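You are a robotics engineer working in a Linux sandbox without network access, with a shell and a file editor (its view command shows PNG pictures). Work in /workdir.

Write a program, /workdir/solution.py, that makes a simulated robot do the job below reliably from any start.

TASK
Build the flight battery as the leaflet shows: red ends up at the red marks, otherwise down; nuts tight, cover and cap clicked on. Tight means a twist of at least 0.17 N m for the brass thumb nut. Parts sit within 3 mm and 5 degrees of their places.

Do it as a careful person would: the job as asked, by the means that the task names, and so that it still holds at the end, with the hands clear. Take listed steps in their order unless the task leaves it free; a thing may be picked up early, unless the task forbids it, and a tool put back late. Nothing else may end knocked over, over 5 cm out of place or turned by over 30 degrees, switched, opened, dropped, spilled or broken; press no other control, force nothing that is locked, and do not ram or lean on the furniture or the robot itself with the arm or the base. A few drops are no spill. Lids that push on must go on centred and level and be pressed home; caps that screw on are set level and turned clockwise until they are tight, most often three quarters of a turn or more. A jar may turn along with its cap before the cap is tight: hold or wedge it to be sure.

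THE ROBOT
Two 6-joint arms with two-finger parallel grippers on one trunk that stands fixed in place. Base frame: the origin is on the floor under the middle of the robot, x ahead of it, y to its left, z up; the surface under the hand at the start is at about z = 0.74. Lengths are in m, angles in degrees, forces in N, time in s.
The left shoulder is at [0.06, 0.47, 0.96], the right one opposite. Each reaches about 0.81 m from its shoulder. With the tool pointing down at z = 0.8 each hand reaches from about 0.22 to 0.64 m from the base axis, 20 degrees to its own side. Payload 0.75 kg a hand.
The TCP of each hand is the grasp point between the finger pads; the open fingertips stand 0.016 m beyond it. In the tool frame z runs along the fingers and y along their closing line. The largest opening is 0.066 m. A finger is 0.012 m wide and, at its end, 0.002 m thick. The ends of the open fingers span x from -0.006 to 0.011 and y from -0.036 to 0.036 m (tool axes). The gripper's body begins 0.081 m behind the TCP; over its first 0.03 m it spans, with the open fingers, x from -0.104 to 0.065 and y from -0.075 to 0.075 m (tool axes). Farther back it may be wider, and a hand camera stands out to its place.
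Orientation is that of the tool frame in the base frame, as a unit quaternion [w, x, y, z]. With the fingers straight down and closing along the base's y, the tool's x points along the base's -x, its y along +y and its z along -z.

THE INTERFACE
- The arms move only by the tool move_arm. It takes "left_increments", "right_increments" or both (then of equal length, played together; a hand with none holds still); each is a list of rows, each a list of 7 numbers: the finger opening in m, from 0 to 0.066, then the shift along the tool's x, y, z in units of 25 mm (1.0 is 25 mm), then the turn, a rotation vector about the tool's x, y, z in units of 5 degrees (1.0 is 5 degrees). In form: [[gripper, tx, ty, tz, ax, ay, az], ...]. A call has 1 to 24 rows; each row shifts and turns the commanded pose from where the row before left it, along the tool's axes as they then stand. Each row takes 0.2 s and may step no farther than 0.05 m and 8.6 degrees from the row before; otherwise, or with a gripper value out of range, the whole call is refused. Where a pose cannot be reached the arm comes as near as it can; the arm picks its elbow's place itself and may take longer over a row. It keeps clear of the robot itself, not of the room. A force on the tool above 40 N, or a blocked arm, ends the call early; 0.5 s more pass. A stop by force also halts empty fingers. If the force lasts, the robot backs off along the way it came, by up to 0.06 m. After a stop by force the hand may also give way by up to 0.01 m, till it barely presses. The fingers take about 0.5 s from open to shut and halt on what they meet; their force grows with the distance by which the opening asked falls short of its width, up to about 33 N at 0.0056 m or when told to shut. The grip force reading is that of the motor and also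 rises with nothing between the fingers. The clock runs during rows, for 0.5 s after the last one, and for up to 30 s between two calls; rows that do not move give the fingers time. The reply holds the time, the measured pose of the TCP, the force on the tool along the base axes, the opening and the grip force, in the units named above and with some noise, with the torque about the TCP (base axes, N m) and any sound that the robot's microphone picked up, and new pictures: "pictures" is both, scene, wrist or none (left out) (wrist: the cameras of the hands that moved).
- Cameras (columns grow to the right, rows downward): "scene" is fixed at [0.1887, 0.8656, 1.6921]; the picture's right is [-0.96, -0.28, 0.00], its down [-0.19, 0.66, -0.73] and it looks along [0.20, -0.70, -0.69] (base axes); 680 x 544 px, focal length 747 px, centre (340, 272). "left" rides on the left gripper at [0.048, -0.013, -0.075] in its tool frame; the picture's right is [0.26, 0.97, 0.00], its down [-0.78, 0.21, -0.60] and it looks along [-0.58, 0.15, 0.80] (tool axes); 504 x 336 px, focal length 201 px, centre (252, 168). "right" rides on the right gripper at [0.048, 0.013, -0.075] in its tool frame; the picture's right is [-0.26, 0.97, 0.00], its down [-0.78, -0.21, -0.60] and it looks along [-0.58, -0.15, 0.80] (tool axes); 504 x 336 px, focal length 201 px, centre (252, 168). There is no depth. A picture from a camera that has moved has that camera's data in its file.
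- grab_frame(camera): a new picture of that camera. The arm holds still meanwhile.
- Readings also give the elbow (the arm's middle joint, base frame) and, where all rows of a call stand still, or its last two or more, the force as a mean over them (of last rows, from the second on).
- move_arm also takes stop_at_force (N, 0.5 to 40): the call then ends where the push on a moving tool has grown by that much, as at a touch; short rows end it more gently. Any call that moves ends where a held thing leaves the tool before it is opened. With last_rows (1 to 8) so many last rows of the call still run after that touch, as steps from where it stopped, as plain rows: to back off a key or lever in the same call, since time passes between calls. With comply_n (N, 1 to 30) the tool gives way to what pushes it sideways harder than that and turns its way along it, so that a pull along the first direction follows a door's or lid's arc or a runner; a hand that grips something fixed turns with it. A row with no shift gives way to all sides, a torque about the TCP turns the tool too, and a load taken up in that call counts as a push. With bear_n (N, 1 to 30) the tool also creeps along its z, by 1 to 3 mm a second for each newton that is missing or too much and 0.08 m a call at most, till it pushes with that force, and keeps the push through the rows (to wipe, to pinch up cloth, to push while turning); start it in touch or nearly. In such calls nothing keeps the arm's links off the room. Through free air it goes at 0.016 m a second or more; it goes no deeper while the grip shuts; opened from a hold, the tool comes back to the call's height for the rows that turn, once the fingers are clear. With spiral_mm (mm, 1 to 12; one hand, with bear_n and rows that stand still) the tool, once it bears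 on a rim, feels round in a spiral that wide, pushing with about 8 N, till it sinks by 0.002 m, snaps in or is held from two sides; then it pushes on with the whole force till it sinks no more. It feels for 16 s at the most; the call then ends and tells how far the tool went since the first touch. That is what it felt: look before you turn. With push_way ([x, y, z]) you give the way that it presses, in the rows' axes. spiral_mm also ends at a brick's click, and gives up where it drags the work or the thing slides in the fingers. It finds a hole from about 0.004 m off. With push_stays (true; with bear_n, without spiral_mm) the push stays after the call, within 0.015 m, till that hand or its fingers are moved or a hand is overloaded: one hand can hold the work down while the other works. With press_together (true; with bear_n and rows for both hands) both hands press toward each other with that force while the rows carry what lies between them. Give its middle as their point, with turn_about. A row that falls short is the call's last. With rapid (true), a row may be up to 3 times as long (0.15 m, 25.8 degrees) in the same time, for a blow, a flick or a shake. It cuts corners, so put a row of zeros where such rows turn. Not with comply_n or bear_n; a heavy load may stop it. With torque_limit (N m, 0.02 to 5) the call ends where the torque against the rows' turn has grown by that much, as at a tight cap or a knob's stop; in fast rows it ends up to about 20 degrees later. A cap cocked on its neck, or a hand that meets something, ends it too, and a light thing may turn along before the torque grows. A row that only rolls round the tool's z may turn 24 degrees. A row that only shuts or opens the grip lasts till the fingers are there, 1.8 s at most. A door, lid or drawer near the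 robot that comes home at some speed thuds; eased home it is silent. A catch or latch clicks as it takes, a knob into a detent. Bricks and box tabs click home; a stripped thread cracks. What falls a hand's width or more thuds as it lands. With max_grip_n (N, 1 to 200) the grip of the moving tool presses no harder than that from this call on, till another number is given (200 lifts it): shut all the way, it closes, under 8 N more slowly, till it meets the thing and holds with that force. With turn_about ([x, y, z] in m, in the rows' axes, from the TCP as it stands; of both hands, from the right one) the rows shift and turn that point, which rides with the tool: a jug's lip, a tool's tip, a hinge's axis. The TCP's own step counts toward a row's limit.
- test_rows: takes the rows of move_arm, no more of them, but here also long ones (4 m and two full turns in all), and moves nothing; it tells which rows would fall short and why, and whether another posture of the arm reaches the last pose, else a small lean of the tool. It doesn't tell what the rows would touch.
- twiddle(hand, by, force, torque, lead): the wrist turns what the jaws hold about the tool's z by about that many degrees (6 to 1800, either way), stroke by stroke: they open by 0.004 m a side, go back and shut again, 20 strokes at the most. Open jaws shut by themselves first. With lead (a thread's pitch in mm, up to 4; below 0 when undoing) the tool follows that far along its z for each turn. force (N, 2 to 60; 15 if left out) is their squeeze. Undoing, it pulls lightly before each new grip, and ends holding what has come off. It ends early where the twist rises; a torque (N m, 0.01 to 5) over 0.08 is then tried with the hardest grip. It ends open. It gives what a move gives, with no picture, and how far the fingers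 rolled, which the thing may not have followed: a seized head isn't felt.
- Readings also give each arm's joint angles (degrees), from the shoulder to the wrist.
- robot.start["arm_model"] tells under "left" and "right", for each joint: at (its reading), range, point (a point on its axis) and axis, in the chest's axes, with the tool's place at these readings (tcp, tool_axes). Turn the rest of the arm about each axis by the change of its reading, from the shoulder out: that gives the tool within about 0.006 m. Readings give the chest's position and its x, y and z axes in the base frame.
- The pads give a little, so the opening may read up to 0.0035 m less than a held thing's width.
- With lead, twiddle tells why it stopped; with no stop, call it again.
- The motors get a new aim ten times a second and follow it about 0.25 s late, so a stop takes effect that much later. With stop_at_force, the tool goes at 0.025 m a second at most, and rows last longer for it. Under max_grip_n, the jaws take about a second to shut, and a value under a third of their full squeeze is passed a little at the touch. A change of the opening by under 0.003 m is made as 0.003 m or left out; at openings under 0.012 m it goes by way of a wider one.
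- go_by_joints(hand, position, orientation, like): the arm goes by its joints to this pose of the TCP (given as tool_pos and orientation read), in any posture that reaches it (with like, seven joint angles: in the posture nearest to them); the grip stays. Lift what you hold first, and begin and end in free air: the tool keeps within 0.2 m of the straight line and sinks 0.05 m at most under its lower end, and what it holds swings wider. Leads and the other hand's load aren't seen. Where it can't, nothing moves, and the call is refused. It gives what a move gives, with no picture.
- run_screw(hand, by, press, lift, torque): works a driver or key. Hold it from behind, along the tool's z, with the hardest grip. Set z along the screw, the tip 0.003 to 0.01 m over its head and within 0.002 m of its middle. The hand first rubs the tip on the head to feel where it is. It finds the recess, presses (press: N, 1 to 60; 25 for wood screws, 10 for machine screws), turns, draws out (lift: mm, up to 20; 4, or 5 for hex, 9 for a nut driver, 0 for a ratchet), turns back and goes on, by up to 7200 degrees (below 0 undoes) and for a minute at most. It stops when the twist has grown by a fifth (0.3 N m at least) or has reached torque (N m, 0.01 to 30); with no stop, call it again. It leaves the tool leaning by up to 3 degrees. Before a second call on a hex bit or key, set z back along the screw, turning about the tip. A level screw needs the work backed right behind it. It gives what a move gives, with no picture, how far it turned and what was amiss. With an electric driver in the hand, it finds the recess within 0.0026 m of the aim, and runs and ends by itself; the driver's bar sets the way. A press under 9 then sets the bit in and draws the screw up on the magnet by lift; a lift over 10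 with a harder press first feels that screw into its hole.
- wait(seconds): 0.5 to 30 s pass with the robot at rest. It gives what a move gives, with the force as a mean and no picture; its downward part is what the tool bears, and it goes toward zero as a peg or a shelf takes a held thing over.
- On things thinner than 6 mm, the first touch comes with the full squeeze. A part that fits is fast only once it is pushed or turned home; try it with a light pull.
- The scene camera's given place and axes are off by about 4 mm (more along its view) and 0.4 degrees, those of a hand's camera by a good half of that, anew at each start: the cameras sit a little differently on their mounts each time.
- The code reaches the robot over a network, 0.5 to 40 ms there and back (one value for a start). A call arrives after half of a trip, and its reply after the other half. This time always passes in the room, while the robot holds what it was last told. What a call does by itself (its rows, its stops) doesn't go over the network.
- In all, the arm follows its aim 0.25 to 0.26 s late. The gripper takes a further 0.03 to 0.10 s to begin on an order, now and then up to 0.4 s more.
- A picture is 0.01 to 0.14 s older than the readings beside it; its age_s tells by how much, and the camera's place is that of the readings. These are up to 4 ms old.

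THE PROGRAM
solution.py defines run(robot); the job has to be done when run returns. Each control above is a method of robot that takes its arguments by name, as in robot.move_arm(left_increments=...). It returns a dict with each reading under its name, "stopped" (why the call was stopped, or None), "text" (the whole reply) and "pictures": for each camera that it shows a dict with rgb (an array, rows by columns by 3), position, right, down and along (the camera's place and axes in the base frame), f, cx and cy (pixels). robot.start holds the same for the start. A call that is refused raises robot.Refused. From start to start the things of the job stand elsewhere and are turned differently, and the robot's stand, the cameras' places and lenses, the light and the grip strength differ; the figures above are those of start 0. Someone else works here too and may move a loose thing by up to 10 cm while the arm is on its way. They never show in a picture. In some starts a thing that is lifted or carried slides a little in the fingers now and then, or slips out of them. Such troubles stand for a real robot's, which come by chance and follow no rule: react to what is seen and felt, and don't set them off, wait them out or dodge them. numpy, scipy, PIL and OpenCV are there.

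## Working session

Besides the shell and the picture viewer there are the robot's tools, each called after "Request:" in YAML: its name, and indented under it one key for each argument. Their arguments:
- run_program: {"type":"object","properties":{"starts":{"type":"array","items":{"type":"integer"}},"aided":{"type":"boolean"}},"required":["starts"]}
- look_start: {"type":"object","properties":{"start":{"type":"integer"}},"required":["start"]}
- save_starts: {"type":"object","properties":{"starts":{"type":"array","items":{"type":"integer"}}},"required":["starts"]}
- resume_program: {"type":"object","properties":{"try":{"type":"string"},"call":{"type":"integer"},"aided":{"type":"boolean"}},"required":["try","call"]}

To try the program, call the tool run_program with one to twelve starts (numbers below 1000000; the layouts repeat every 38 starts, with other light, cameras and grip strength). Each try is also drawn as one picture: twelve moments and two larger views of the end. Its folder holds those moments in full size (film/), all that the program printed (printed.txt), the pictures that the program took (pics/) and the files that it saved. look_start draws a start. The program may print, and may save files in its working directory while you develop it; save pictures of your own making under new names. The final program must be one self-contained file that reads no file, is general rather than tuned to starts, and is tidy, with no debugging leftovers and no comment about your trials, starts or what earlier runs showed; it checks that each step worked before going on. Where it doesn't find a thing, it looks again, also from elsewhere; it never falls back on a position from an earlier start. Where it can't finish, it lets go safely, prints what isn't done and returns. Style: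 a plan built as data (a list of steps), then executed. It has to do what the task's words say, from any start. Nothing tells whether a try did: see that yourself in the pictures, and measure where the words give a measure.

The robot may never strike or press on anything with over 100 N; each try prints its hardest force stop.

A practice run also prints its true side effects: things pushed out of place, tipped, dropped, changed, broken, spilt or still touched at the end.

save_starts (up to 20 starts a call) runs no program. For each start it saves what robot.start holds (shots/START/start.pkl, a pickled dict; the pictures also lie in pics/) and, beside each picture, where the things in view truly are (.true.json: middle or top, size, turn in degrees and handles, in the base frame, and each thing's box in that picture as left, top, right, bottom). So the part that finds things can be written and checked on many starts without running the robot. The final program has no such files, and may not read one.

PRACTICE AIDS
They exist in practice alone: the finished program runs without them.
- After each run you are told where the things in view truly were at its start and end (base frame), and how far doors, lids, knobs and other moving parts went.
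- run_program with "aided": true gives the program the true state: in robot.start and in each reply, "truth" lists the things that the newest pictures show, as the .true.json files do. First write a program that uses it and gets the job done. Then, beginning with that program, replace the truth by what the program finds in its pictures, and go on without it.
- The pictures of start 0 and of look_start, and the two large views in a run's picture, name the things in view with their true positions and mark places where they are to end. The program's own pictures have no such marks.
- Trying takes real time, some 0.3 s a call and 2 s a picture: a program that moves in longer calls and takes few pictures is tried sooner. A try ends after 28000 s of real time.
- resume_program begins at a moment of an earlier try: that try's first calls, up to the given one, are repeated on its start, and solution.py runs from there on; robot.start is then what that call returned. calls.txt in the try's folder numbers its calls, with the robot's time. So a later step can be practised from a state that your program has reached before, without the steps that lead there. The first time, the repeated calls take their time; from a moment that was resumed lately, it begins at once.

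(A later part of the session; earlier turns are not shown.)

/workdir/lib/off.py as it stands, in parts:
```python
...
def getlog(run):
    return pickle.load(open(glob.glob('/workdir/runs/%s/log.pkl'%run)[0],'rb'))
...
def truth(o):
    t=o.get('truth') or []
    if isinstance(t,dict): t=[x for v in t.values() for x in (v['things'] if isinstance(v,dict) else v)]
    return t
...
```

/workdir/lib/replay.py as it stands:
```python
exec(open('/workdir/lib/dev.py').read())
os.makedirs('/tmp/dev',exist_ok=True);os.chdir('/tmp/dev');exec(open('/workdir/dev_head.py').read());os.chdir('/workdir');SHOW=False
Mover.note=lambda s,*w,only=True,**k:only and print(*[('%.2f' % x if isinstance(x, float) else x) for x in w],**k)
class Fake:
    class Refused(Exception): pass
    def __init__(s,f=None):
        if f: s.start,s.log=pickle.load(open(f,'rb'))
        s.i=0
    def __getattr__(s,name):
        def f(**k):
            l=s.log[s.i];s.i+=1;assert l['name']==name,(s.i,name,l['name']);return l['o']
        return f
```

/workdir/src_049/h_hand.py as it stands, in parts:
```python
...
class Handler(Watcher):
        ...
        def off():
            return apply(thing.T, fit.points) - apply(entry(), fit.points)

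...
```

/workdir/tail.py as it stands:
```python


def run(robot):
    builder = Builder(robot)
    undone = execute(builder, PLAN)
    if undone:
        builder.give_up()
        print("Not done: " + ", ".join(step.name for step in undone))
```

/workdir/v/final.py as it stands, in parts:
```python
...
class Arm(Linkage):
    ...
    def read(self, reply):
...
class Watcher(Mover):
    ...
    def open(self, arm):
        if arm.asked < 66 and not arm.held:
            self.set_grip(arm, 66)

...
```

```bash
cd /workdir; python3 final.py v/final.py; wc v/final.py; sed -n 1,420p v/final.py
```

```text
 1953 12239 97428 v/final.py
"""Builds the flight battery of the leaflet: cells, link frame, links, balance board, thumb nuts, cover and cap.

The hand cameras find every part by fitting a model of its edges to their pictures. The same fits
correct the arms' readings, and while one hand places a part the other one watches from the side.
The job itself is the list PLAN near the end. Lengths are in millimetres.
"""
import collections
import contextlib
import copy
import functools
import itertools

import cv2
import numpy as np
from scipy.spatial import ConvexHull
from scipy.spatial.transform import Rotation

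rad, deg, norm = np.radians, np.degrees, np.linalg.norm
X, Y, Z = np.eye(3)
TABLE, TABLE_SIDE = 740.0, 400.0


# ---------------------------------------------------------------- poses (mm)

def turn(vector):
    return Rotation.from_rotvec(vector).as_matrix()


def turn_of(matrix):
    return Rotation.from_matrix(matrix).as_rotvec()


def about(axis, angle):
    """Rotation about coordinate axis 0, 1 or 2 by an angle in radians."""
    c, s = np.cos(angle), np.sin(angle)
    i, j = (axis + 1) % 3, (axis + 2) % 3
    R = np.eye(3)
    R[i, i], R[i, j], R[j, i], R[j, j] = c, -s, s, c
    return R


def pose(position=(0, 0, 0), rotation=np.eye(3)):
    T = np.eye(4)
    T[:3, :3], T[:3, 3] = rotation, position
    return T


def flat(x, y, z=0.0, yaw=0.0):
    return pose((x, y, z), about(2, rad(yaw)))


def inverse(T):
    return pose(-T[:3, :3].T @ T[:3, 3], T[:3, :3].T)


def apply(T, points):
    return np.asarray(points) @ T[:3, :3].T + T[:3, 3]


def nudged(T, twist):
    """T shifted by twist[:3] and turned about its own origin by twist[3:]."""
    return pose(T[:3, 3] + twist[:3], turn(twist[3:]) @ T[:3, :3])


def twist_between(A, B):
    return np.r_[B[:3, 3] - A[:3, 3], turn_of(B[:3, :3] @ A[:3, :3].T)]


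def twist_at(point, axes=np.eye(3)):
    """Matrix that turns a twist about a point, given in these axes, into one about the origin."""
    return np.block([[axes, np.cross(np.eye(3), point) @ axes], [np.zeros((3, 3)), axes]])


def spread(shift, angle):
    """Standard deviations of a twist, from millimetres and degrees."""
    return np.r_[np.ones(3) * shift, rad(np.ones(3) * angle)]


def shifted(T, vector):
    return pose(T[:3, 3] + vector, T[:3, :3])


def yaw_of(T):
    return deg(np.arctan2(T[1, 0] - T[0, 1], T[0, 0] + T[1, 1]))


def tilt_of(T):
    return deg(np.arccos(np.clip(T[2, 2], -1, 1)))


def unit(v):
    return v / np.maximum(norm(v, axis=-1, keepdims=True), 1e-9)


# -------------------------------------------------------------------- solids

def line_samples(a, b, step=1.0):
    n = max(1, int(norm(b - a) / step))
    t = (np.arange(n) + 0.5)[:, None] / n
    return np.c_[a + t * (b - a), np.tile(unit(b - a), (n, 1))]


def ring_samples(x, y, z, r, step=1.0):
    a = np.linspace(0, 2 * np.pi, max(12, int(2 * np.pi * r / step)), endpoint=False)
    c, s, o = np.cos(a), np.sin(a), np.zeros_like(a)
    return np.c_[x + r * c, y + r * s, o + z, -s, c, o]


def thinned(points, step=3.0):
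    return points[np.unique(np.floor(points / step), axis=0, return_index=True)[1]]


def through_tubes(eye, rays, tubes):
    """Where each ray enters and leaves each upright tube (x, y, r)."""
    off = eye[:2] - tubes[:, :2]
    a = np.maximum((rays[:, :2] ** 2).sum(1), 1e-12)[:, None]
    b = rays[:, :2] @ off.T
    disc = b * b - a * ((off ** 2).sum(1) - tubes[:, 2] ** 2)
    root = np.sqrt(np.maximum(disc, 0))
    return np.where(disc > 0, (-b - root) / a, np.inf), np.where(disc > 0, (-b + root) / a, -np.inf)


class Solid:
    """A convex block or an upright rod, with upright holes through it."""

    def __init__(self, colour, planes, edges, span, tube=None, holes=(), traced=True, corners=None, shade=0.7):
        self.colour, self.planes, self.span = colour, np.array(planes, float), span
        self.traced, self.shade = traced, shade
        self.tube = None if tube is None else np.array([tube], float)
        self.holes = np.array(holes, float).reshape(-1, 3)
        rims = [ring_samples(x, y, z, r) for x, y, r in self.holes for z in span]
        self.edges = np.vstack(edges + rims)
        self.corners = thinned(self.edges[:, :3] if corners is None else corners)

    def outline(self, eye):
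        """Points and tangents of all edges, with a rod's two limbs as seen from the eye."""
        if self.tube is None:
            return self.edges
        x, y, r = self.tube[0]
        far = np.hypot(eye[0] - x, eye[1] - y)
        if far <= r:
            return self.edges
        angles = np.arctan2(eye[1] - y, eye[0] - x) + np.array([1, -1]) * np.arccos(r / far)
        limbs = [line_samples(*(np.array([x + r * np.cos(a), y + r * np.sin(a), z]) for z in self.span))
                 for a in angles]
        return np.vstack([self.edges] + limbs)

    def hit(self, eye, rays):
        """Distance along each ray to the solid, and whether it ends on the wall of a hole."""
        slope = rays @ self.planes[:, :3].T
        t = -(self.planes[:, :3] @ eye + self.planes[:, 3]) / np.where(slope == 0, 1e-12, slope)
        near = np.where(slope < 0, t, -np.inf).max(1)
        far = np.where(slope >= 0, t, np.inf).min(1)
        if self.tube is not None:
            t0, t1 = through_tubes(eye, rays, self.tube)
            near, far = np.maximum(near, t0[:, 0]), np.minimum(far, t1[:, 0])
        wall = np.zeros(len(rays), bool)
        if len(self.holes):
            t0, t1 = through_tubes(eye, rays, self.holes)
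            inside = (t0 <= near[:, None]) & (near[:, None] < t1)
            wall = inside.any(1)
            near = np.where(wall, np.where(inside, t1, -np.inf).max(1), near)
        return np.where((near < far) & (near > 0), near, np.inf), wall

    def distance(self, points):
        """How far points lie outside the solid's faces (holes left out), negative inside."""
        d = points @ self.planes[:, :3].T + self.planes[:, 3]
        if self.tube is not None:
            d = np.c_[d, norm(points[:, :2] - self.tube[0, :2], axis=1) - self.tube[0, 2]]
        return d.max(1)


def block(colour, half_x, half_y, z0, z1, x=0.0, y=0.0, **more):
    lo, hi = np.array([x - half_x, y - half_y, z0]), np.array([x + half_x, y + half_y, z1])
    planes = np.vstack([np.c_[np.eye(3), -hi], np.c_[-np.eye(3), lo]])
    corners = [np.where(k, hi, lo) for k in itertools.product((0, 1), repeat=3)]
    edges = [line_samples(a, b) for a, b in itertools.combinations(corners, 2) if (a != b).sum() == 1]
    return Solid(colour, planes, edges, (z0, z1), **more)


def rod(colour, r, z0, z1, x=0.0, y=0.0, bore=0.0, **more):
    edges = [ring_samples(x, y, z, r) for z in (z0, z1)]
    return Solid(colour, [(0, 0, 1, -z1), (0, 0, -1, z0)], edges, (z0, z1), (x, y, r),
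                 [(x, y, bore)] if bore else (), **more)


def hull(colour, corners, lines=()):
    corners = np.array(corners, float)
    shell = ConvexHull(corners)
    pairs = lines or {tuple(sorted(p)) for s in shell.simplices for p in itertools.combinations(s, 2)}
    edges = [line_samples(corners[a], corners[b], 1.0 if lines else 6.0) for a, b in pairs]
    return Solid(colour, np.unique(shell.equations.round(6), axis=0), edges,
                 (corners[:, 2].min(), corners[:, 2].max()), traced=bool(lines),
                 corners=np.vstack([line_samples(a, b, 4.0)[:, :3] for a, b in itertools.combinations(corners, 2)]
                                   + [corners]))


class Shape:
    def __init__(self, *solids):
        self.solids = solids
        self.points = np.vstack([s.corners for s in solids])
        self.boxes = np.array([(s.corners.min(0), s.corners.max(0)) for s in solids])
        self.middle = (self.points.min(0) + self.points.max(0)) / 2
        self.radius = norm(self.points - self.middle, axis=1).max() + 1

    def distance(self, points, enough):
        """How far the nearest of the points lies outside, as far as that is less than enough."""
        lows, highs = self.boxes[:, 0] - enough, self.boxes[:, 1] + enough
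        points = points[((points > lows.min(0)) & (points < highs.max(0))).all(1)]
        if not len(points):
            return enough
        near = ((lows < points.max(0)) & (highs > points.min(0))).all(1)
        return min([enough] + [self.solids[k].distance(points).min() for k in np.flatnonzero(near)])


class Body:
    def __init__(self, kind, shape, T):
        self.kind, self.shape, self.T = kind, shape, T


def clearance(body, others, enough=15.0):
    """Room between a body and the others, as far as it is less than enough."""
    middle = apply(body.T, body.shape.middle)
    for other in others:
        if norm(apply(other.T, other.shape.middle) - middle) < body.shape.radius + other.shape.radius + enough:
            for a, b in ((body, other), (other, body)):
                if enough > 0:
                    enough = b.shape.distance(apply(inverse(b.T) @ a.T, a.shape.points), enough)
    return enough


def lowest(body):
    return (body.shape.points @ body.T[2, :3]).min() + body.T[2, 3]


# --------------------------------------------------------------------- parts
# Each part has its origin under its middle, x ahead and y to the left as it lies in the pack.

BEIGE = np.array([160.0, 145, 110])
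SLATE, STEEL, BLUE, RED = (70, 70, 72), (150, 150, 148), (30, 65, 130), (200, 55, 40)
TEAL, BLACK, GREEN, OLIVE = (55, 140, 110), (42, 41, 39), (30, 90, 45), (85, 105, 82)
ORANGE, COPPER, BRASS, YELLOW = (200, 85, 30), (150, 80, 35), (140, 100, 25), (195, 155, 25)
WHITE, PAPER = (200, 195, 180), (290, 280, 265)

COLUMNS = (-37.5, -12.5, 12.5, 37.5)
HOLES = [(x, y) for y in COLUMNS for x in (12.5, -12.5)]
STUDS = (-63.0, 63.0)
SLOTS = [(x, y) for y in (-75, -25, 25, 75) for x in (-25, 25)]
NEST_FLOOR, BLOCK_TOP, BOARD_TOP, STUD_TOP = 7.8, 34.0, 91.7, 105.0


def rack_shape(slots):
    return Shape(block(WHITE, 47, 97, 0, 18, traced=False), block(WHITE, 47, 97, 18, 22),
                 *[rod(TEAL, 10.25, 6, 75.5, x, y) for x, y in slots],
                 *[rod(STEEL, 9, 70, 75.6, x, y, traced=False) for x, y in slots])


def leaflet_shape(side, front):
    """The leaflet on its easel, with these margins."""
    profile = ((-96.5, 0), (-56, 80), (37.5, 265), (96.5, 265), (96.5, 0))
    corners = [(x - front, y, z) for y in (-210 - side, 210 + side) for x, z in profile]
    return Shape(hull(PAPER, corners, [(0, 1), (5, 6), (0, 5)]))


def base_shape(marked):
    return Shape(
        block(SLATE, 29, 81, 0, BLOCK_TOP, holes=[(x, y, 11.05) for x, y in HOLES]),
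        block(BLACK, 25, 50, 7, 7.8, traced=False),
        *[rod(COPPER, 7.5, 7, 8, x, y, traced=False) for x, y in HOLES],
        *[block(RED, 2.8, 8, 26.5, BLOCK_TOP + 0.25, np.sign(x) * 26.5, y) for x, y in marked],
        *[rod((110, 100, 85), 2.87, 30, 89, 0, y) for y in STUDS],
        *[rod((170, 170, 165), 2.9, 89, STUD_TOP, 0, y, traced=False) for y in STUDS],
        block(BLUE, 35.6, 87.65, -1.45, 7.6), block(STEEL, 44, 104, -NEST_FLOOR, -1.45, traced=False))


SHAPES = {
    "base": base_shape([]),
    "rack": rack_shape([]),
    "cell": Shape(rod(TEAL, 10.25, 0.3, 69.7)),
    "cell, red up": Shape(rod(TEAL, 10.25, 0.3, 57.8), rod(RED, 10.3, 57.8, 69), rod(STEEL, 4.5, 60, 70)),
    "cell, red down": Shape(rod(TEAL, 10.25, 12.2, 69.7), rod(RED, 10.3, 1, 12.2),
                            rod(STEEL, 9, 60, 70, traced=False)),
    "frame": Shape(
        block(BLACK, 24.45, 74, 0, 2.9, holes=[(x, y, 5) for x, y in HOLES] + [(0, y, 3.4) for y in STUDS]),
        *[rod(BLACK, 8, 1, 17, 0, y, bore=3.4) for y in STUDS],
        *[block(BLACK, 24.45, 3.25, 1, 7.5, 0, y) for y in (-50, -25, 0, 25, 50)],
        *[block(BLACK, 1.35, 50, 1, 7.5, x, 0) for x in (-23.1, 23.1)]),
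    "link": Shape(block(COPPER, 20.5, 8, 0, 2.9, shade=1), block(ORANGE, 10.9, 5.9, 1, 13)),
    "board": Shape(
        block(GREEN, 22, 74, 0, 1.5, holes=[(0, y, 3.4) for y in STUDS]),
        *[block((55, 70, 55), 15.7, 5.8, 1, 11, 0, y, traced=False) for y in (-19, 19)],
        *[block(STEEL, 15.7, 5.8, 11, 11.1, 0, y) for y in (-19, 19)],
        *[block((58, 58, 58), 2.9, 4.4, 1, 2.8, x, y) for x in (-12, 0, 12) for y in (-37.6, 37.6)],
        rod(BLACK, 9, 1, 25.5), rod((165, 125, 40), 7.5, 20, 33)),
    "nut": Shape(rod(BRASS, 12.5, 3.5, 14, bore=3.3), rod(BRASS, 8, 0, 4, bore=3.3, traced=False)),
    "cover": Shape(block(OLIVE, 29, 81, 0, 79, holes=[(0, 0, 11.5)]),
                   block((230, 165, 35), 0.2, 70.1, 58, 66.5, -29.1)),
    "cap": Shape(rod(YELLOW, 12.25, 0, 14)),
}

VIVID = ("link", "nut", "cap")
WEIGHTS = {"cell": 0.7, "cover": 1.0}

# What a part is found by: its hue (degrees), saturation and brightness (the table has 160), the height
# of that colour over the table, its area (mm2), the gaps that it may have, the yaws to try, and the
# least shares of its body and of its colour that have to show.
Look = collections.namedtuple("Look", "hue saturation brightness height area gap yaws bare likeness",
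                              defaults=(0.75, 0.55))
LOOKS = {
    "base": Look((195, 245), (0.3, 1), (25, 255), 10, (300, 9000), 30, (0,)),
    "rack": Look((130, 190), (0.25, 1), (40, 255), 42, (700, 22000), 50, range(-90, 90, 9), 0.5, 0.35),
    "cell": Look((130, 190), (0.25, 1), (40, 255), 15, (300, 3500), 4, range(-90, 90, 15), 0.75, 0.35),
    "cover": Look((62, 165), (0.08, 0.42), (30, 190), 45, (5000, 40000), 10, range(-42, 43, 7)),
    "board": Look((85, 165), (0.2, 1), (25, 190), 2, (1500, 8000), 16, range(-88, 90, 8)),
    "frame": Look((0, 360), (0, 0.4), (5, 82), 6, (2500, 11000), 4, range(-88, 90, 8)),
    "link": Look((11, 33), (0.45, 1), (40, 999), 6, (200, 1400), 4, range(-90, 90, 12)),
    "nut": Look((33, 66), (0.48, 1), (40, 999), 8, (200, 1400), 4, (0,)),
    "cap": Look((33, 66), (0.48, 1), (40, 999), 8, (200, 1400), 4, (0,)),
}

# Shifts along its length by which a part with a repeating pattern may be mistaken.
REPEATS = {"frame": (0, -25, 25), "rack": (0, -50, 50)}

# The ways in which a part may rest on the table, if not just on its underside.
STANCES = {"base": [flat(0, 0, NEST_FLOOR)], "cell": [flat(0, 0), pose((-35, 0, 10.25), about(1, np.pi / 2))]}


@functools.lru_cache(maxsize=32)
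def hand_shape(opening):
    """The gripper in tool axes."""
    blade = np.array([(10, 0.1, 16.1), (-1.9, 0, 16.3), (7.9, 2.1, 16), (-1.5, 2.1, 16),
                      (20.9, 5.2, -40), (-21.8, 5.55, -40), (19.45, 26.5, -40), (-18, 26, -40)])
    root = np.array([(x, y, z) for y in (5.5, 27)
                     for x, z in ((20.9, -38), (29, -46), (29, -55), (21, -81), (-21, -81), (-25, -52), (-21, -38))])
    fingers = [hull(BLACK, (corners + (0, opening / 2, 0)) * (1, side, 1), lines)
               for side in (1, -1) for corners, lines in ((blade, [(0, 1), (1, 5), (2, 6)]), (root, ()))]
    bulk = [block(BLACK, 32, 75, -112, -81, traced=False), block(BLACK, 32, 40, -200, -112, traced=False),
            block(BLACK, 36, 26, -165, -90, -68, traced=False), block(BLACK, 16, 30, -112, -77, 49, traced=False)]
    return Shape(*fingers, *bulk)


# ------------------------------------------------------------------ pictures

RANDOM = np.random.default_rng(0)
EDGE_NOISE = 0.9


def cast(bodies, eye, rays):
    """Depth, expected colour and index of the body that each ray meets first (-1: none)."""
    depth = np.full(len(rays), np.inf)
    colour = np.tile(BEIGE, (len(rays), 1))
    owner = np.full(len(rays), -1)
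    for k, body in enumerate(bodies):
        to = apply(body.T, body.shape.middle) - eye
        rows = np.flatnonzero(to @ to - np.maximum(rays @ to, 0) ** 2 < body.shape.radius ** 2)
        if not len(rows):
            continue
        start, ways = apply(inverse(body.T), eye), rays[rows] @ body.T[:3, :3]
        for solid in body.shape.solids:
            t, wall = solid.hit(start, ways)
            first = np.flatnonzero(t < depth[rows])
            top = start[2] + t[first] * ways[first, 2] > solid.span[1] - 1e-3
            shade = np.where(wall[first], 0.35, np.where(top, 1.0, solid.shade))
            depth[rows[first]], owner[rows[first]] = t[first], k
            colour[rows[first]] = shade[:, None] * solid.colour
    return depth, colour, owner


def contrast(a, b):
    """The part of the steps from colours a to b that holds in any light, and whether they have such a part."""
    sizes, grey = norm([a, b], axis=2), unit(unit(a + 10) + unit(b + 10))
    light = ((b - a) * grey).sum(1, keepdims=True) * grey
    step = b - a - light * np.clip(2.3 - sizes.max(0) / sizes.min(0), 0, 0.9)[:, None]
    firm = norm(step, axis=1) > 25
    return np.where(firm[:, None], step, b - a), firm


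def coloured(look, colours):
    """Which of the colours are those of a look."""
    hsv = cv2.cvtColor(np.array(colours, np.float32).reshape(-1, 1, 3), cv2.COLOR_RGB2HSV).reshape(colours.shape)
    low, high = np.transpose([look.hue, look.saturation, look.brightness])
    return ((low <= hsv) & (hsv <= high)).all(-1)


class Edges:
    """Points on model edges that a picture should show, with the colour step across each."""

    def __init__(self, **columns):
        self.__dict__.update(columns)

    def __len__(self):
        return len(self.point)

    def __getitem__(self, rows):
        return Edges(**{name: column[rows] for name, column in self.__dict__.items()})


class View:
    """A picture, with the pose T of its camera (x right, y down, z ahead)."""

    def __init__(self, picture):
        self.rgb = np.array(picture["rgb"], np.float32)
        self.f, self.centre = picture["f"], np.array([picture["cx"], picture["cy"]]) - 0.5
        axes = Rotation.from_matrix(np.c_[picture["right"], picture["down"], picture["along"]])
        self.T = pose(1000 * np.array(picture["position"]), axes.as_matrix())
        self.size = np.array(self.rgb.shape[1::-1])
        self.slopes = {}

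    @property
    def eye(self):
        return self.T[:3, 3]

    def project(self, points):
        local = (points - self.eye) @ self.T[:3, :3]
        return np.where(local[..., 2:] > 5, local[..., :2] / np.maximum(local[..., 2:], 5), 99) * self.f + self.centre

    def rays(self, pixels):
        return unit(np.c_[(pixels - self.centre) / self.f, np.ones(len(pixels))] @ self.T[:3, :3].T)

    def inside(self, pixels, margin=3):
```

```bash
cd /workdir; cat check.py; ls runs | grep 050; ls runs/050_start97 | head -30; cat runs/050_start97/printed.txt | tail -30
```

```text
"""True pose of every listed part at the end (aided runs), against its place."""
exec(open('/workdir/lib/off.py').read())
NOM={'round cell':786.4,'link frame':829.2,'copper link':830.2,'balance board':854.2,'brass thumb nut':847,'battery cover':821.8,'connector cap':870}
for f in sorted(glob.glob('runs/%s_*'%sys.argv[1]),key=lambda f:int(f.split('start')[1])):
    if not os.path.exists(f+'/log.pkl'): continue
    start,L=getlog(f.split('/')[1]); ts=[t for t in truth(L[-1]['o']) if t['name'] in NOM]
    cells=[1000*np.array(t['centre']) for t in ts if t['name']=='round cell' and t['centre'][0]>.55 and abs(t['centre'][1]+.03)<.06]
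    if len(cells)<8: print(f.split('/')[1],len(cells),'cells'); continue
    base=np.mean(cells,0); bad=[]
    for t in ts:
        p=1000*np.array(t['centre']); d=p-base
        places={'round cell':HOLES,'copper link':[(0,y) for y in COLUMNS],'brass thumb nut':[(0,y) for y in STUDS]}.get(t['name'],[(0,0)])
        k=min(places,key=lambda q:norm(d[:2]-q)); v=np.r_[d[:2]-k,p[2]-NOM[t['name']],t.get('tilt',0)%180]
        up=t['name']=='round cell' and (t.get('tilt',0)>90)
        if t['name']=='round cell':
            v[3]=t['tilt'] if k in MARKED else 180-t['tilt']
        else: v[3]=max(t['tilt'],abs(wrapped(t['yaw']+90,180)) if 'nut' not in t['name'] and 'cap' not in t['name'] else 0)
        if norm(v[:2])>2.3 or abs(v[2])>1.2 or v[3]>3: bad.append('%s%s %s'%(t['name'].split()[-1],k,np.round(v,0)))
    print(f.split('/')[1],len(ts),'parts',*bad)
050_start100
050_start101
050_start90
050_start91
050_start92
050_start93
050_start94
050_start95
050_start96
050_start97
050_start98
050_start99
calls.txt
film
film.png
log.pkl
notes.txt
pics
printed.txt
solution.py
state_101.pkl
state_113.pkl
state_138.pkl
state_142.pkl
state_156.pkl
state_171.pkl
state_175.pkl
state_187.pkl
state_200.pkl
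state_204.pkl
state_216.pkl
state_236.pkl
state_240.pkl
state_252.pkl
state_267.pkl
state_271.pkl
state_28.pkl
state_282.pkl
state_296.pkl
state_300.pkl
state_331.pkl
state_365.pkl
link frame: the frame slipped out of the fingers
987 103
```

```bash
cd /workdir; sed -n 420,860p v/final.py
```

```text
    def inside(self, pixels, margin=3):
        return ((pixels >= margin) & (pixels <= self.size - 1 - margin)).all(-1)

    def sample(self, pixels, image=None, mode=cv2.INTER_LINEAR):
        where = np.ascontiguousarray(pixels, np.float32).reshape(len(pixels), -1, 2)
        found = cv2.remap(self.rgb if image is None else image, where, None, mode, borderMode=cv2.BORDER_REPLICATE)
        return found.reshape(pixels.shape[:-1] + (-1,))

    def open_to(self, points, bodies, slack=0.0):
        """Which points are not hidden by these bodies."""
        way = points - self.eye
        return cast(bodies, self.eye, unit(way))[0] > norm(way, axis=1) - slack

    def silhouette(self, bodies):
        """Mask of the pixels that these bodies cover."""
        mask = np.zeros(self.rgb.shape[:2], np.uint8)
        for body in bodies:
            for solid in body.shape.solids:
                points = apply(body.T, solid.corners)
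                pixels = self.project(points[(points - self.eye) @ self.T[:3, 2] > 6])
                if len(pixels) > 2:
                    cv2.fillConvexPoly(mask, cv2.convexHull(np.clip(pixels, -3000, 3000).astype(np.int32)), 1)
        return mask

    def balance(self, bodies, gain):
        """Scales the colours so that the bare table is beige; the old gain serves if little of it shows."""
        grid = np.array([(x, y, TABLE) for x in range(300, 700, 12) for y in range(-380, 340, 12)], float)
        pixels = self.project(grid)
        pixels = pixels[self.inside(pixels)].astype(int)
        pixels = pixels[self.silhouette(bodies)[pixels[:, 1], pixels[:, 0]] == 0]
        colours = self.rgb[pixels[:, 1], pixels[:, 0]]
        if len(colours) > 40:
            gain = BEIGE / np.median(colours[colours.sum(1) > 0.7 * np.percentile(colours.sum(1), 80)], axis=0)
        self.rgb *= gain
        return gain

    def flow(self, points):
        """How the pixels of points move with a twist about the origin of the base frame."""
        R = self.T[:3, :3]
        local = (points - self.eye) @ R
        g = self.f / local[:, 2, None, None] * (R.T[:2] - (local[:, :2] / local[:, 2:])[:, :, None] * R[:, 2])
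        return np.concatenate([g, np.cross(points[:, None], g)], axis=2)

    def trace(self, body, others, spacing=2.0):
        """The edges of a body that are neither hidden nor crowded by other edges."""
        bodies = [body] + others
        eye = apply(inverse(body.T), self.eye)
        rows = np.vstack([s.outline(eye) for s in body.shape.solids if s.traced])
        point = apply(body.T, rows[:, :3])
        pixel = self.project(point)
        run = self.project(point + rows[:, 3:] @ body.T[:3, :3].T) - pixel
        length = norm(run, axis=1) * self.inside(pixel)
        edges = Edges(point=point, pixel=pixel, normal=unit(run)[:, ::-1] * (1, -1))
        edges = edges[np.diff(np.floor(np.cumsum(length) / spacing), prepend=0) > 0]
        edges = edges[self.open_to(edges.point, bodies, 0.7)]
        sides = np.array([-0.4, 0.4, -1.8, 1.8])[:, None, None] * edges.normal + edges.pixel
        depth, colour, owner = (a.reshape(4, len(edges), *a.shape[1:])
                                for a in cast(bodies, self.eye, self.rays(sides.reshape(-1, 2))))
        edges.step, edges.firm = contrast(colour[2], colour[3])
        edges.outward = (owner[2] == 0) * 1.0 - (owner[3] == 0)
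        size = norm(edges.step, axis=1)
        clean = (np.abs(((colour[:2] - colour[2:]) * unit(edges.step)).sum(2)) < 0.5 * size).all(0)
        hand = np.array([False] + [b.kind == "hand" for b in others] + [False])[owner]
        screened = hand & ((depth < norm(edges.point - self.eye, axis=1) + 2) | (body.kind not in VIVID))
        return edges[clean & ~screened.any(0) & (owner == 0).any(0) & (size > 12)]

    def response(self, edges, pixels, blur):
        """How well the picture shows each edge at the given pixels (edges by trials by 2), 0 to 1."""
        if blur not in self.slopes:
            soft = cv2.GaussianBlur(self.rgb, (0, 0), blur)
            self.slopes[blur] = [cv2.Sobel(soft, -1, *d, ksize=1, scale=0.5) for d in ((1, 0), (0, 1))]
        gx, gy = (np.einsum("nmc,nc->nm", self.sample(pixels, s), unit(edges.step)) for s in self.slopes[blur])
        nx, ny = edges.normal.T[:, :, None]
        across = gx * nx + gy * ny - 0.7 * np.abs(gy * nx - gx * ny)
        expected = norm(edges.step, axis=1)[:, None] / (2.5 * np.hypot(blur, 1.0))
        return np.tanh(np.maximum(across, 0) / (0.6 * expected))

    def measure(self, edges, reach):
        """Offset of each edge in the picture along its normal (pixels), and the trust in it."""
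        offsets = np.arange(-reach - 2, reach + 2.01, 0.5)
        along = edges.normal[:, ::-1] * (1, -1)
        spots = edges.pixel[:, None] + offsets[:, None] * edges.normal[:, None]
        profile = sum(self.sample(spots + k * along[:, None], mode=cv2.INTER_CUBIC) for k in (-0.7, 0, 0.7)) / 3
        slope, linear = (np.einsum("nkc,nc->nk", p[:, 2:] - p[:, :-2], unit(edges.step))
                         for p in (profile, np.maximum(profile, 0) ** 1.8))
        offsets = offsets[1:-1]
        peaks = (slope[:, 1:-1] >= slope[:, :-2]) & (slope[:, 1:-1] > slope[:, 2:])
        favour = np.exp(-0.5 * (offsets[1:-1] / reach) ** 2) * (np.abs(offsets[1:-1]) <= reach)
        best = (slope[:, 1:-1] * peaks * favour).argmax(1) + 1
        rows = np.arange(len(edges))
        height = slope[rows, best] * peaks[rows, best - 1]
        linear = linear * (np.abs(offsets - offsets[best, None]) <= 2)
        lobe = np.maximum(linear - 0.4 * linear.max(1, keepdims=True), 0)
        offset = lobe @ offsets / np.maximum(lobe.sum(1), 1e-6)
        trust = np.clip(height / (0.08 * norm(edges.step, axis=1) + 3) - 0.5, 0, 1)
        return offset, trust * (np.abs(offsets[best]) <= reach)

    def search(self, body, others, S):
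        """Tries poses of a body, spread by the covariance S. Gives the best score and that pose."""
        edges = self.trace(body, others, 3.0)
        if len(edges) < 10:
            return 0.0, body.T
        edges = edges[::1 + len(edges) // 150]
        root = np.linalg.cholesky(S)
        flow = self.flow(edges.point) @ twist_at(body.T[:3, 3]) @ root
        _, swing, ways = np.linalg.svd(np.einsum("nk,nkj->nj", edges.normal, flow) / len(edges) ** 0.5, False)
        best, limit = np.zeros((1, 6)), np.inf
        for blur in (5.0, 3.0, 1.7, 1.0):
            if blur > 1 and (swing[0] < blur / 1.5 or 4 * blur > np.ptp(edges.pixel, axis=0).max()):
                continue
            count = 1500 if limit > swing[0] > 2 * blur else 400
            jumps = RANDOM.normal(size=(count, 6)) * np.minimum(1.2, limit / np.maximum(swing, 1e-9)) @ ways
            trials = np.vstack([best, best[np.arange(count) % len(best)] + jumps])
            pixels = edges.pixel[:, None] + (flow @ trials.T).transpose(0, 2, 1)
            score = self.response(edges, pixels, blur).mean(0) - 0.004 * (trials ** 2).sum(1)
            best, limit = trials[np.argsort(-score)[:5]], blur / 3
        return score.max(), nudged(body.T, root @ best[0])

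    def refine(self, body, others, expected, S):
        """Moves a body onto its edges, held by a prior. Gives the share of them found and the new covariance."""
        prior = np.diag(np.r_[np.zeros(6), 0.2 ** -2])
        prior[:6, :6] = np.linalg.inv(S)
        for reach in (3.0, 2.0, 1.5):
            edges = self.trace(body, others)
            if len(edges) < 14:
                return None, S
            offset, trust = self.measure(edges, reach)
            flow = self.flow(edges.point) @ twist_at(body.T[:3, 3])
            J = np.c_[np.einsum("nk,nkj->nj", edges.normal, flow), edges.outward]
            pull, change = prior @ np.r_[twist_between(expected, body.T), 0], np.zeros(7)
            for width in (1.0, 0.5, 0.33, 0.33):
                weight = trust / (1 + ((offset - J @ change) / (width * reach)) ** 2) / EDGE_NOISE ** 2
                H = J.T @ (weight[:, None] * J) + prior
                change = np.linalg.solve(H, J.T @ (weight * offset) - pull)
            body.T = nudged(body.T, change[:6])
        found = (trust > 0.3) & (np.abs(offset - J @ change) < 0.8)
        return np.average(found, weights=np.where(edges.firm, 1, 0.25)), np.linalg.inv(H)[:6, :6]

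    def bare(self, body, others):
        """Share of a body that lies in the picture and is not hidden by the others."""
        points = apply(body.T, body.shape.points[::1 + len(body.shape.points) // 150])
        return np.mean(self.inside(self.project(points)) & self.open_to(points, others, 3))

    def surface(self, body, others):
        """Seen and expected colours on a grid over what shows of a body, and those points in its axes."""
        pixels = self.project(apply(body.T, body.shape.points))
        low, high = np.clip([pixels.min(0), pixels.max(0)], 1, self.size - 2)
        pixels = np.stack(np.meshgrid(*np.linspace(low, high, 30).T), -1).reshape(-1, 2)
        rays = self.rays(pixels)
        depth, colour, owner = cast([body] + others, self.eye, rays)
        own = owner == 0
        return self.sample(pixels)[own], colour[own], apply(inverse(body.T), self.eye + rays[own] * depth[own, None])

    def likeness(self, body, others):
        """Share of what should show in a body's own colour that does."""
        seen, expected, _ = self.surface(body, others)
        due = coloured(LOOKS[body.kind], expected) if len(seen) else []
        return coloured(LOOKS[body.kind], seen[due]).mean() if any(due) else 0.0

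    def blobs(self, look, others, bounds):
        """Middles of the patches of a part's colour, as they lie at its height within the bounds."""
        (x0, x1), (y0, y1) = bounds
        grid = np.stack(np.meshgrid(np.arange(x0, x1, 2.0), np.arange(y0, y1, 2.0), [TABLE + look.height]), -1)[:, :, 0]
        pixels = self.project(grid)
        covered = cv2.dilate(self.silhouette(others), np.ones((5, 5), np.uint8))
        mask = (self.inside(pixels) & (unit(grid - self.eye)[..., 2] < -0.42) & coloured(look, self.sample(pixels))
                & (self.sample(pixels, covered, cv2.INTER_NEAREST)[..., 0] == 0))
        mask = cv2.morphologyEx(mask.astype(np.uint8), cv2.MORPH_OPEN, np.ones((2, 2), np.uint8))
        count, labels = cv2.connectedComponents(cv2.dilate(mask, np.ones((1 + look.gap // 2,) * 2, np.uint8)))
        patches = sorted((grid[(labels == k) & (mask > 0)] for k in range(1, count)), key=len, reverse=True)
        return [np.mean(cv2.boxPoints(cv2.minAreaRect(p[:, :2].astype(np.float32))), axis=0)
                for p in patches if look.area[0] <= 4 * len(p) <= look.area[1]]


# ---------------------------------------------------------------------- arms

UPPER_ARM, FOREARM, HAND = np.array([59.5, 0, 300]), 300.0, 199.8
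LOWEST, HIGHEST = rad([-170, -100, 19, -170, 8, -170]), rad([170, 72, 165, 170, 120, 170])
STIFFNESS = np.array([43, 265, 227, 10, 37, 10.4])
DOWN, PAD = np.diag([-1.0, 1, -1]), np.array([4.0, 0, 12])


def leaning(azimuth, lean, roll=0.0):
    """Tool axes: fingers down, leaning out toward the azimuth, rolled about their own axis (degrees)."""
    return about(2, rad(azimuth)) @ about(1, -rad(lean)) @ DOWN @ about(2, rad(roll))


class Linkage:
    """The joints of one arm: waist, shoulder, elbow, forearm roll, wrist pitch, wrist roll."""

    def __init__(self, shoulder):
        self.shoulder = np.array(shoulder, float)

    def chain(self, q):
        """Tool pose, joint axes and a point on each axis."""
        waist = about(2, q[0])
        fore = waist @ about(1, q[1] + q[2])
        rolled = fore @ about(2, q[3])
        tool = rolled @ about(1, q[4]) @ about(2, q[5])
        elbow = self.shoulder + waist @ about(1, q[1]) @ UPPER_ARM
        wrist = elbow + FOREARM * fore[:, 2]
        axes = np.array([Z, waist[:, 1], waist[:, 1], fore[:, 2], rolled[:, 1], tool[:, 2]])
        return pose(wrist + HAND * tool[:, 2], tool), axes, np.array([self.shoulder] * 2 + [elbow] + [wrist] * 3)

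    def solve(self, T):
        """Joint angles for a tool pose; beyond its reach the arm is stretched toward it."""
        x, y, z = T[:3, 3] - HAND * T[:3, 2] - self.shoulder
        upper, offset = norm(UPPER_ARM), np.arctan2(UPPER_ARM[0], UPPER_ARM[2])
        bend = np.arccos(np.clip((x * x + y * y + z * z - upper ** 2 - FOREARM ** 2) / (2 * upper * FOREARM), -1, 1))
        waist = np.arctan2(y, x)
        lift = np.arctan2(np.hypot(x, y), z) - np.arctan2(FOREARM * np.sin(bend), upper + FOREARM * np.cos(bend))
        M = (about(2, waist) @ about(1, lift + bend)).T @ T[:3, :3]
        return np.array([waist, lift - offset, bend + offset, np.arctan2(M[1, 2], M[0, 2]),
                         np.arccos(np.clip(M[2, 2], -1, 1)), np.arctan2(M[2, 1], -M[2, 0])])

    @staticmethod
    def spare(q):
        """Degrees left to the nearest joint limit."""
        return deg(min((q - LOWEST).min(), (HIGHEST - q).min()))


class Arm(Linkage):
    """An arm: its readings, its command, and the estimate of where its tool and camera truly are.

    Its errors are six joint offsets, a twist of the camera on its mount, and a small twist of the tool.
    """
    kind = "hand"
    DOUBT = np.r_[rad([1, 1.5, 2, 2, 3, 3]), spread(2.5, 0.3), spread(0.5, 0.15)]

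    def __init__(self, side, start):
        self.side, self.sign = side, 1 if side == "left" else -1
        super().__init__((60, 470 * self.sign, 960))
        self.error, self.held, self.gain = np.zeros(18), None, np.ones(3)
        self.read(start)
        self.mount = inverse(self.chain(self.q)[0]) @ View(start["pictures"][side]).T
        self.aim, self.stale, self.asked = self.neutral(self.q)[0], np.inf, 66.0

    def read(self, reply):
        w, x, y, z = reply[self.side + "_orientation"]
        axes = Rotation.from_quat([x, y, z, w]).as_matrix()
        self.q = self.solve(pose(1000 * np.array(reply[self.side + "_tool_pos"]), axes))
        self.opening = 1000 * reply[self.side + "_grip_width"]
        self.force = np.array(reply[self.side + "_force"])
        self.shape = hand_shape(round(2 * max(self.opening, 0)) / 2)
        self.correct(0.0)

    def neutral(self, q):
        """The command that holds the joints at q against their sag, and the play that friction leaves each."""
        T, axes, _ = self.chain(q)
        out, levers = norm((apply(T, (0, 0, -HAND)) - self.shoulder)[:2]), axes[3:5] @ np.cross(Z, T[:3, 2])
        load = 0.0 if self.held is None else WEIGHTS.get(family(self.held.kind), 0.0)
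        sag = rad([0, 0.0027 * out + 0.2 * load, 0.55 + 0.2 * load, *(0.28 + 0.3 * load) * levers, 0])
        return q - sag, rad([0.28, 0.0016 * out, 0.3, 0.12, 0.15, 0.4])

    @property
    def strain(self):
        """How far the command lies under the one that would hold the tool still."""
        return (self.chain(self.neutral(self.q)[0])[0] - self.chain(self.aim)[0])[2, 3]

    def correct(self, change):
        self.error = self.error + change
        self.T = self.tool_at(self.q)

    def tool_at(self, q):
        return nudged(self.chain(q + self.error[:6])[0], self.error[12:])

    def joints_for(self, T):
        """The readings at which the tool truly stands at T."""
        return self.solve(nudged(T, -self.error[12:])) - self.error[:6]

    def over(self, T, height):
        """The readings from which a move of the shoulder alone brings the tool down by this height to T."""
        return self.joints_for(T) - np.eye(6)[1] * height / norm((T[:3, 3] - self.shoulder)[:2])

    def load_at(self, T):
        """What the hand holds, as a list of bodies, if the tool stood at T."""
        return [] if self.held is None else [Body(self.held.kind, self.held.shape, T @ self.held.rest)]

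    def jacobian(self, point):
        """The twist about a point that each joint makes."""
        _, axes, pivots = self.chain(self.q + self.error[:6])
        return np.c_[np.cross(axes, point - pivots), axes].T

    @property
    def lens(self):
        return nudged(self.mount, self.error[6:12])

    @property
    def camera(self):
        return self.T @ self.lens

    def motion(self, size):
        """How the tool's pose depends on the unknowns, as a twist about the origin."""
        M = np.zeros((6, size))
        M[:, self.rows] = np.c_[self.jacobian(np.zeros(3)), np.zeros((6, 6)), twist_at(self.T[:3, 3])]
        return M

    def camera_motion(self, size):
        M = self.motion(size)
        M[:, self.rows][:, 6:12] = twist_at(self.camera[:3, 3], self.T[:3, :3])
        return M


# ------------------------------------------------------- what is known so far

class Thing:
    """A part: its pose in the base frame or, while it is held, in the axes of that hand."""

    def __init__(self, kind, T):
        self.kind, self.shape, self.rest, self.hand, self.taken = kind, SHAPES[kind], T, None, None
        self.placed = self.clicked = False

    @property
    def T(self):
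        return self.rest if self.hand is None else self.hand.T @ self.rest

    def become(self, kind):
        self.kind, self.shape = kind, SHAPES[kind]

    def correct(self, twist):
        self.rest = nudged(self.rest, twist)

    def motion(self, size):
        """How its pose depends on the unknowns, as a twist about the origin."""
        M = np.zeros((6, size)) if self.hand is None else self.hand.motion(size)
        M[:, self.rows] = twist_at(self.T[:3, 3], np.eye(3) if self.hand is None else self.hand.T[:3, :3])
        return M


class World:
    """The things and the arms' errors, kept in one Kalman filter that the pictures feed."""
    PICTURE_DOUBT = np.diag(spread(0.12, 0.08) ** 2)

    def __init__(self, arms):
        self.arms, self.things, self.members, self.last_seen = arms, [], [], {}
        self.P, self.leaflet = np.zeros((0, 0)), []
        for arm in arms:
            self.enrol(arm, arm.DOUBT)

    def enrol(self, member, doubt):
        member.rows = slice(len(self.P), len(self.P) + len(doubt))
        self.P = np.pad(self.P, (0, len(doubt)))
        self.P[member.rows, member.rows] = np.diag(doubt ** 2)
        self.members.append(member)

    def add(self, kind, T, doubt):
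        thing = Thing(kind, T)
        self.enrol(thing, doubt)
        self.things.append(thing)
        return thing

    def forget(self, thing):
        """Drops a thing that is no longer where it was; its last place tells where to look for it."""
        self.last_seen[family(thing.kind)] = np.r_[thing.T[:2, 3], TABLE]
        self.things.remove(thing)
        if thing.hand:
            thing.hand.held = None

    def loosen(self, thing, doubt, point=None):
        """Adds doubt to a thing's pose; the turn is about a point in the frame that it rests in."""
        B = twist_at(np.zeros(3) if point is None else point - thing.rest[:3, 3])
        self.P[thing.rows, thing.rows] += B @ np.diag(doubt ** 2) @ B.T

    def put(self, thing, T, doubt, hand=None, point=None):
        """Starts a thing's pose afresh, at rest or in a hand."""
        thing.rest, thing.hand = T, hand
        self.P[thing.rows, :] = self.P[:, thing.rows] = 0
        self.loosen(thing, doubt, point)

    def drift(self, arm, distance):
        """The part of an arm's error that depends on its posture fades and renews as it moves."""
        keep = np.exp(-distance / 150.0)
        rows = slice(arm.rows.stop - 6, arm.rows.stop)
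        self.P[rows, :] *= keep
        self.P[:, rows] *= keep
        self.P[rows, rows] += np.diag(arm.DOUBT[-6:] ** 2 * (1 - keep ** 2))
        arm.correct(np.r_[np.zeros(12), (keep - 1) * arm.error[12:]])

    def of(self, kind):
        return [t for t in self.things if t.kind.startswith(kind)]

    @property
    def base(self):
        return self.of("base")[0]

    @property
    def middle(self):
        """The y of the table's middle, where the base stands."""
        return self.base.T[1, 3] if self.things else 0.0

    def headroom(self, body):
        """Room under a body, down to the table or, beyond its sides, to the things on the next tables."""
        _, y, z = apply(body.T, body.shape.points).T
        return (z - np.where(np.abs(y - self.middle) > TABLE_SIDE + 36, TABLE + 46, TABLE - 4)).min()

    def bodies(self, *without):
        return [b for b in self.things + self.arms + self.leaflet if b not in without]

    def view(self, arm, picture):
        view = View(picture)
        view.arm, view.T = arm, arm.camera
        arm.gain = view.balance(self.bodies(), arm.gain)
        return view

    def relative(self, view, body):
        """How the pose of a body, as the camera has it, depends on the unknowns; and its covariance."""
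        size = len(self.P)
        A = twist_at(-body.T[:3, 3]) @ (body.motion(size) - view.arm.camera_motion(size))
        return A, A @ self.P @ A.T + self.PICTURE_DOUBT

    def match(self, view, body, S, start=None):
        """Fits a body to a picture. Gives the share of its edges that show, the doubt that is left, and that fit."""
        others = self.bodies(body)
        starts = [view.search(body, others, S)[1], body.T] if start is None else [start]
        probes = [Body(body.kind, body.shape, T) for T in starts]
        return max(((*view.refine(probe, others, body.T, S), probe) for probe in probes), key=lambda fit: fit[0] or 0)

    def mind_cover(self, view):
        """Forgets the loose cover, which the hands have to pass, if a picture shows that it has been moved."""
        for cover in self.of("cover"):
            near = 60 < norm(cover.T[:2, 3] - self.base.T[:2, 3]) and norm(cover.T[:3, 3] - view.eye) < 430
            if near and not cover.hand and view.bare(cover, self.bodies(cover)) > 0.55:
                if (self.match(view, cover, self.relative(view, cover)[1])[0] or 1) < 0.48:
                    self.forget(cover)

    def sight(self, view, body, least=0.6, start=None):
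        """Fits a body to a picture; if enough of its edges show, all estimates learn from that.

        Gives True then, False if the body is not where it should be, None if it is out of sight.
        """
        view.T = view.arm.camera
        A, S = self.relative(view, body)
        share, after, probe = self.match(view, body, S, start)
        if share is None:
            return None
        twist, seen = twist_between(body.T, probe.T), inverse(view.T) @ probe.T
        if share < least or twist @ np.linalg.solve(S, twist) > 45:
            return False
        gain = np.linalg.solve(S, A @ self.P).T
        for _ in range(2):
            left = twist_between(body.T, view.arm.camera @ seen) - self.PICTURE_DOUBT @ np.linalg.solve(S, twist)
```

```bash
cd /workdir; cat > t16.py <<'EOF'
exec(open('/workdir/lib/off.py').read())
start,L=getlog('050_start97')
print(len(L))
for i in range(len(L)-1,-1,-1):
    try: ts=truth(L[i]['o'])
    except Exception as e: continue
    cells=[t for t in ts if t['name']=='round cell']
    if i==len(L)-1 or len(cells)==8:
        print('call',i,len(ts))
        for t in ts: print('  ',t['name'],np.round(1000*np.array(t['centre']),1),t.get('tilt'),t.get('yaw'))
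        if len(cells)==8: break
EOF
OMP_NUM_THREADS=1 python3 t16.py
```

```text
987
call 986 16
   round cell [561. -43. 786.] 0 172.0
   round cell [562. -68. 786.] 180 146.0
   round cell [587. -18. 786.] 0 -162.0
   round cell [586. -43. 786.] 180 -28.0
   round cell [562. -18. 786.] 180 -171.0
   round cell [562.   7. 786.] 0 -138.0
   round cell [587.   7. 786.] 180 174.0
   link frame [574. -30. 829.] 0 -90.0
   copper link [574. -68. 830.] 0 -91.0
   copper link [575.   8. 830.] 0 -91.0
   copper link [575. -17. 830.] 0 -90.0
   copper link [575. -42. 830.] 0 -90.0
   balance board [574. -30. 854.] 0 -90.0
   brass thumb nut [574.  32. 847.] 0 -95.0
   brass thumb nut [574. -94. 847.] 0 59.0
   battery cover [574. -31. 822.] 0 -90.0
call 916 16
   round cell [587. -68. 786.] 0 146.0
   round cell [562. -43. 786.] 0 171.0
   round cell [562. -67. 786.] 180 146.0
   round cell [588. -18. 786.] 0 -162.0
   round cell [587. -43. 786.] 180 -29.0
   round cell [563. -18. 786.] 180 -171.0
   round cell [563.   8. 786.] 0 -138.0
   round cell [588.   8. 786.] 180 174.0
   link frame [575. -30. 829.] 0 -91.0
   copper link [573. -68. 830.] 0 -91.0
   copper link [576.   7. 830.] 0 -92.0
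   copper link [576. -17. 830.] 0 -91.0
   copper link [575. -42. 830.] 0 -91.0
   balance board [575. -30. 854.] 0 -91.0
   brass thumb nut [576.  33. 847.] 0 -96.0
   brass thumb nut [575. -93. 847.] 0 57.0
```

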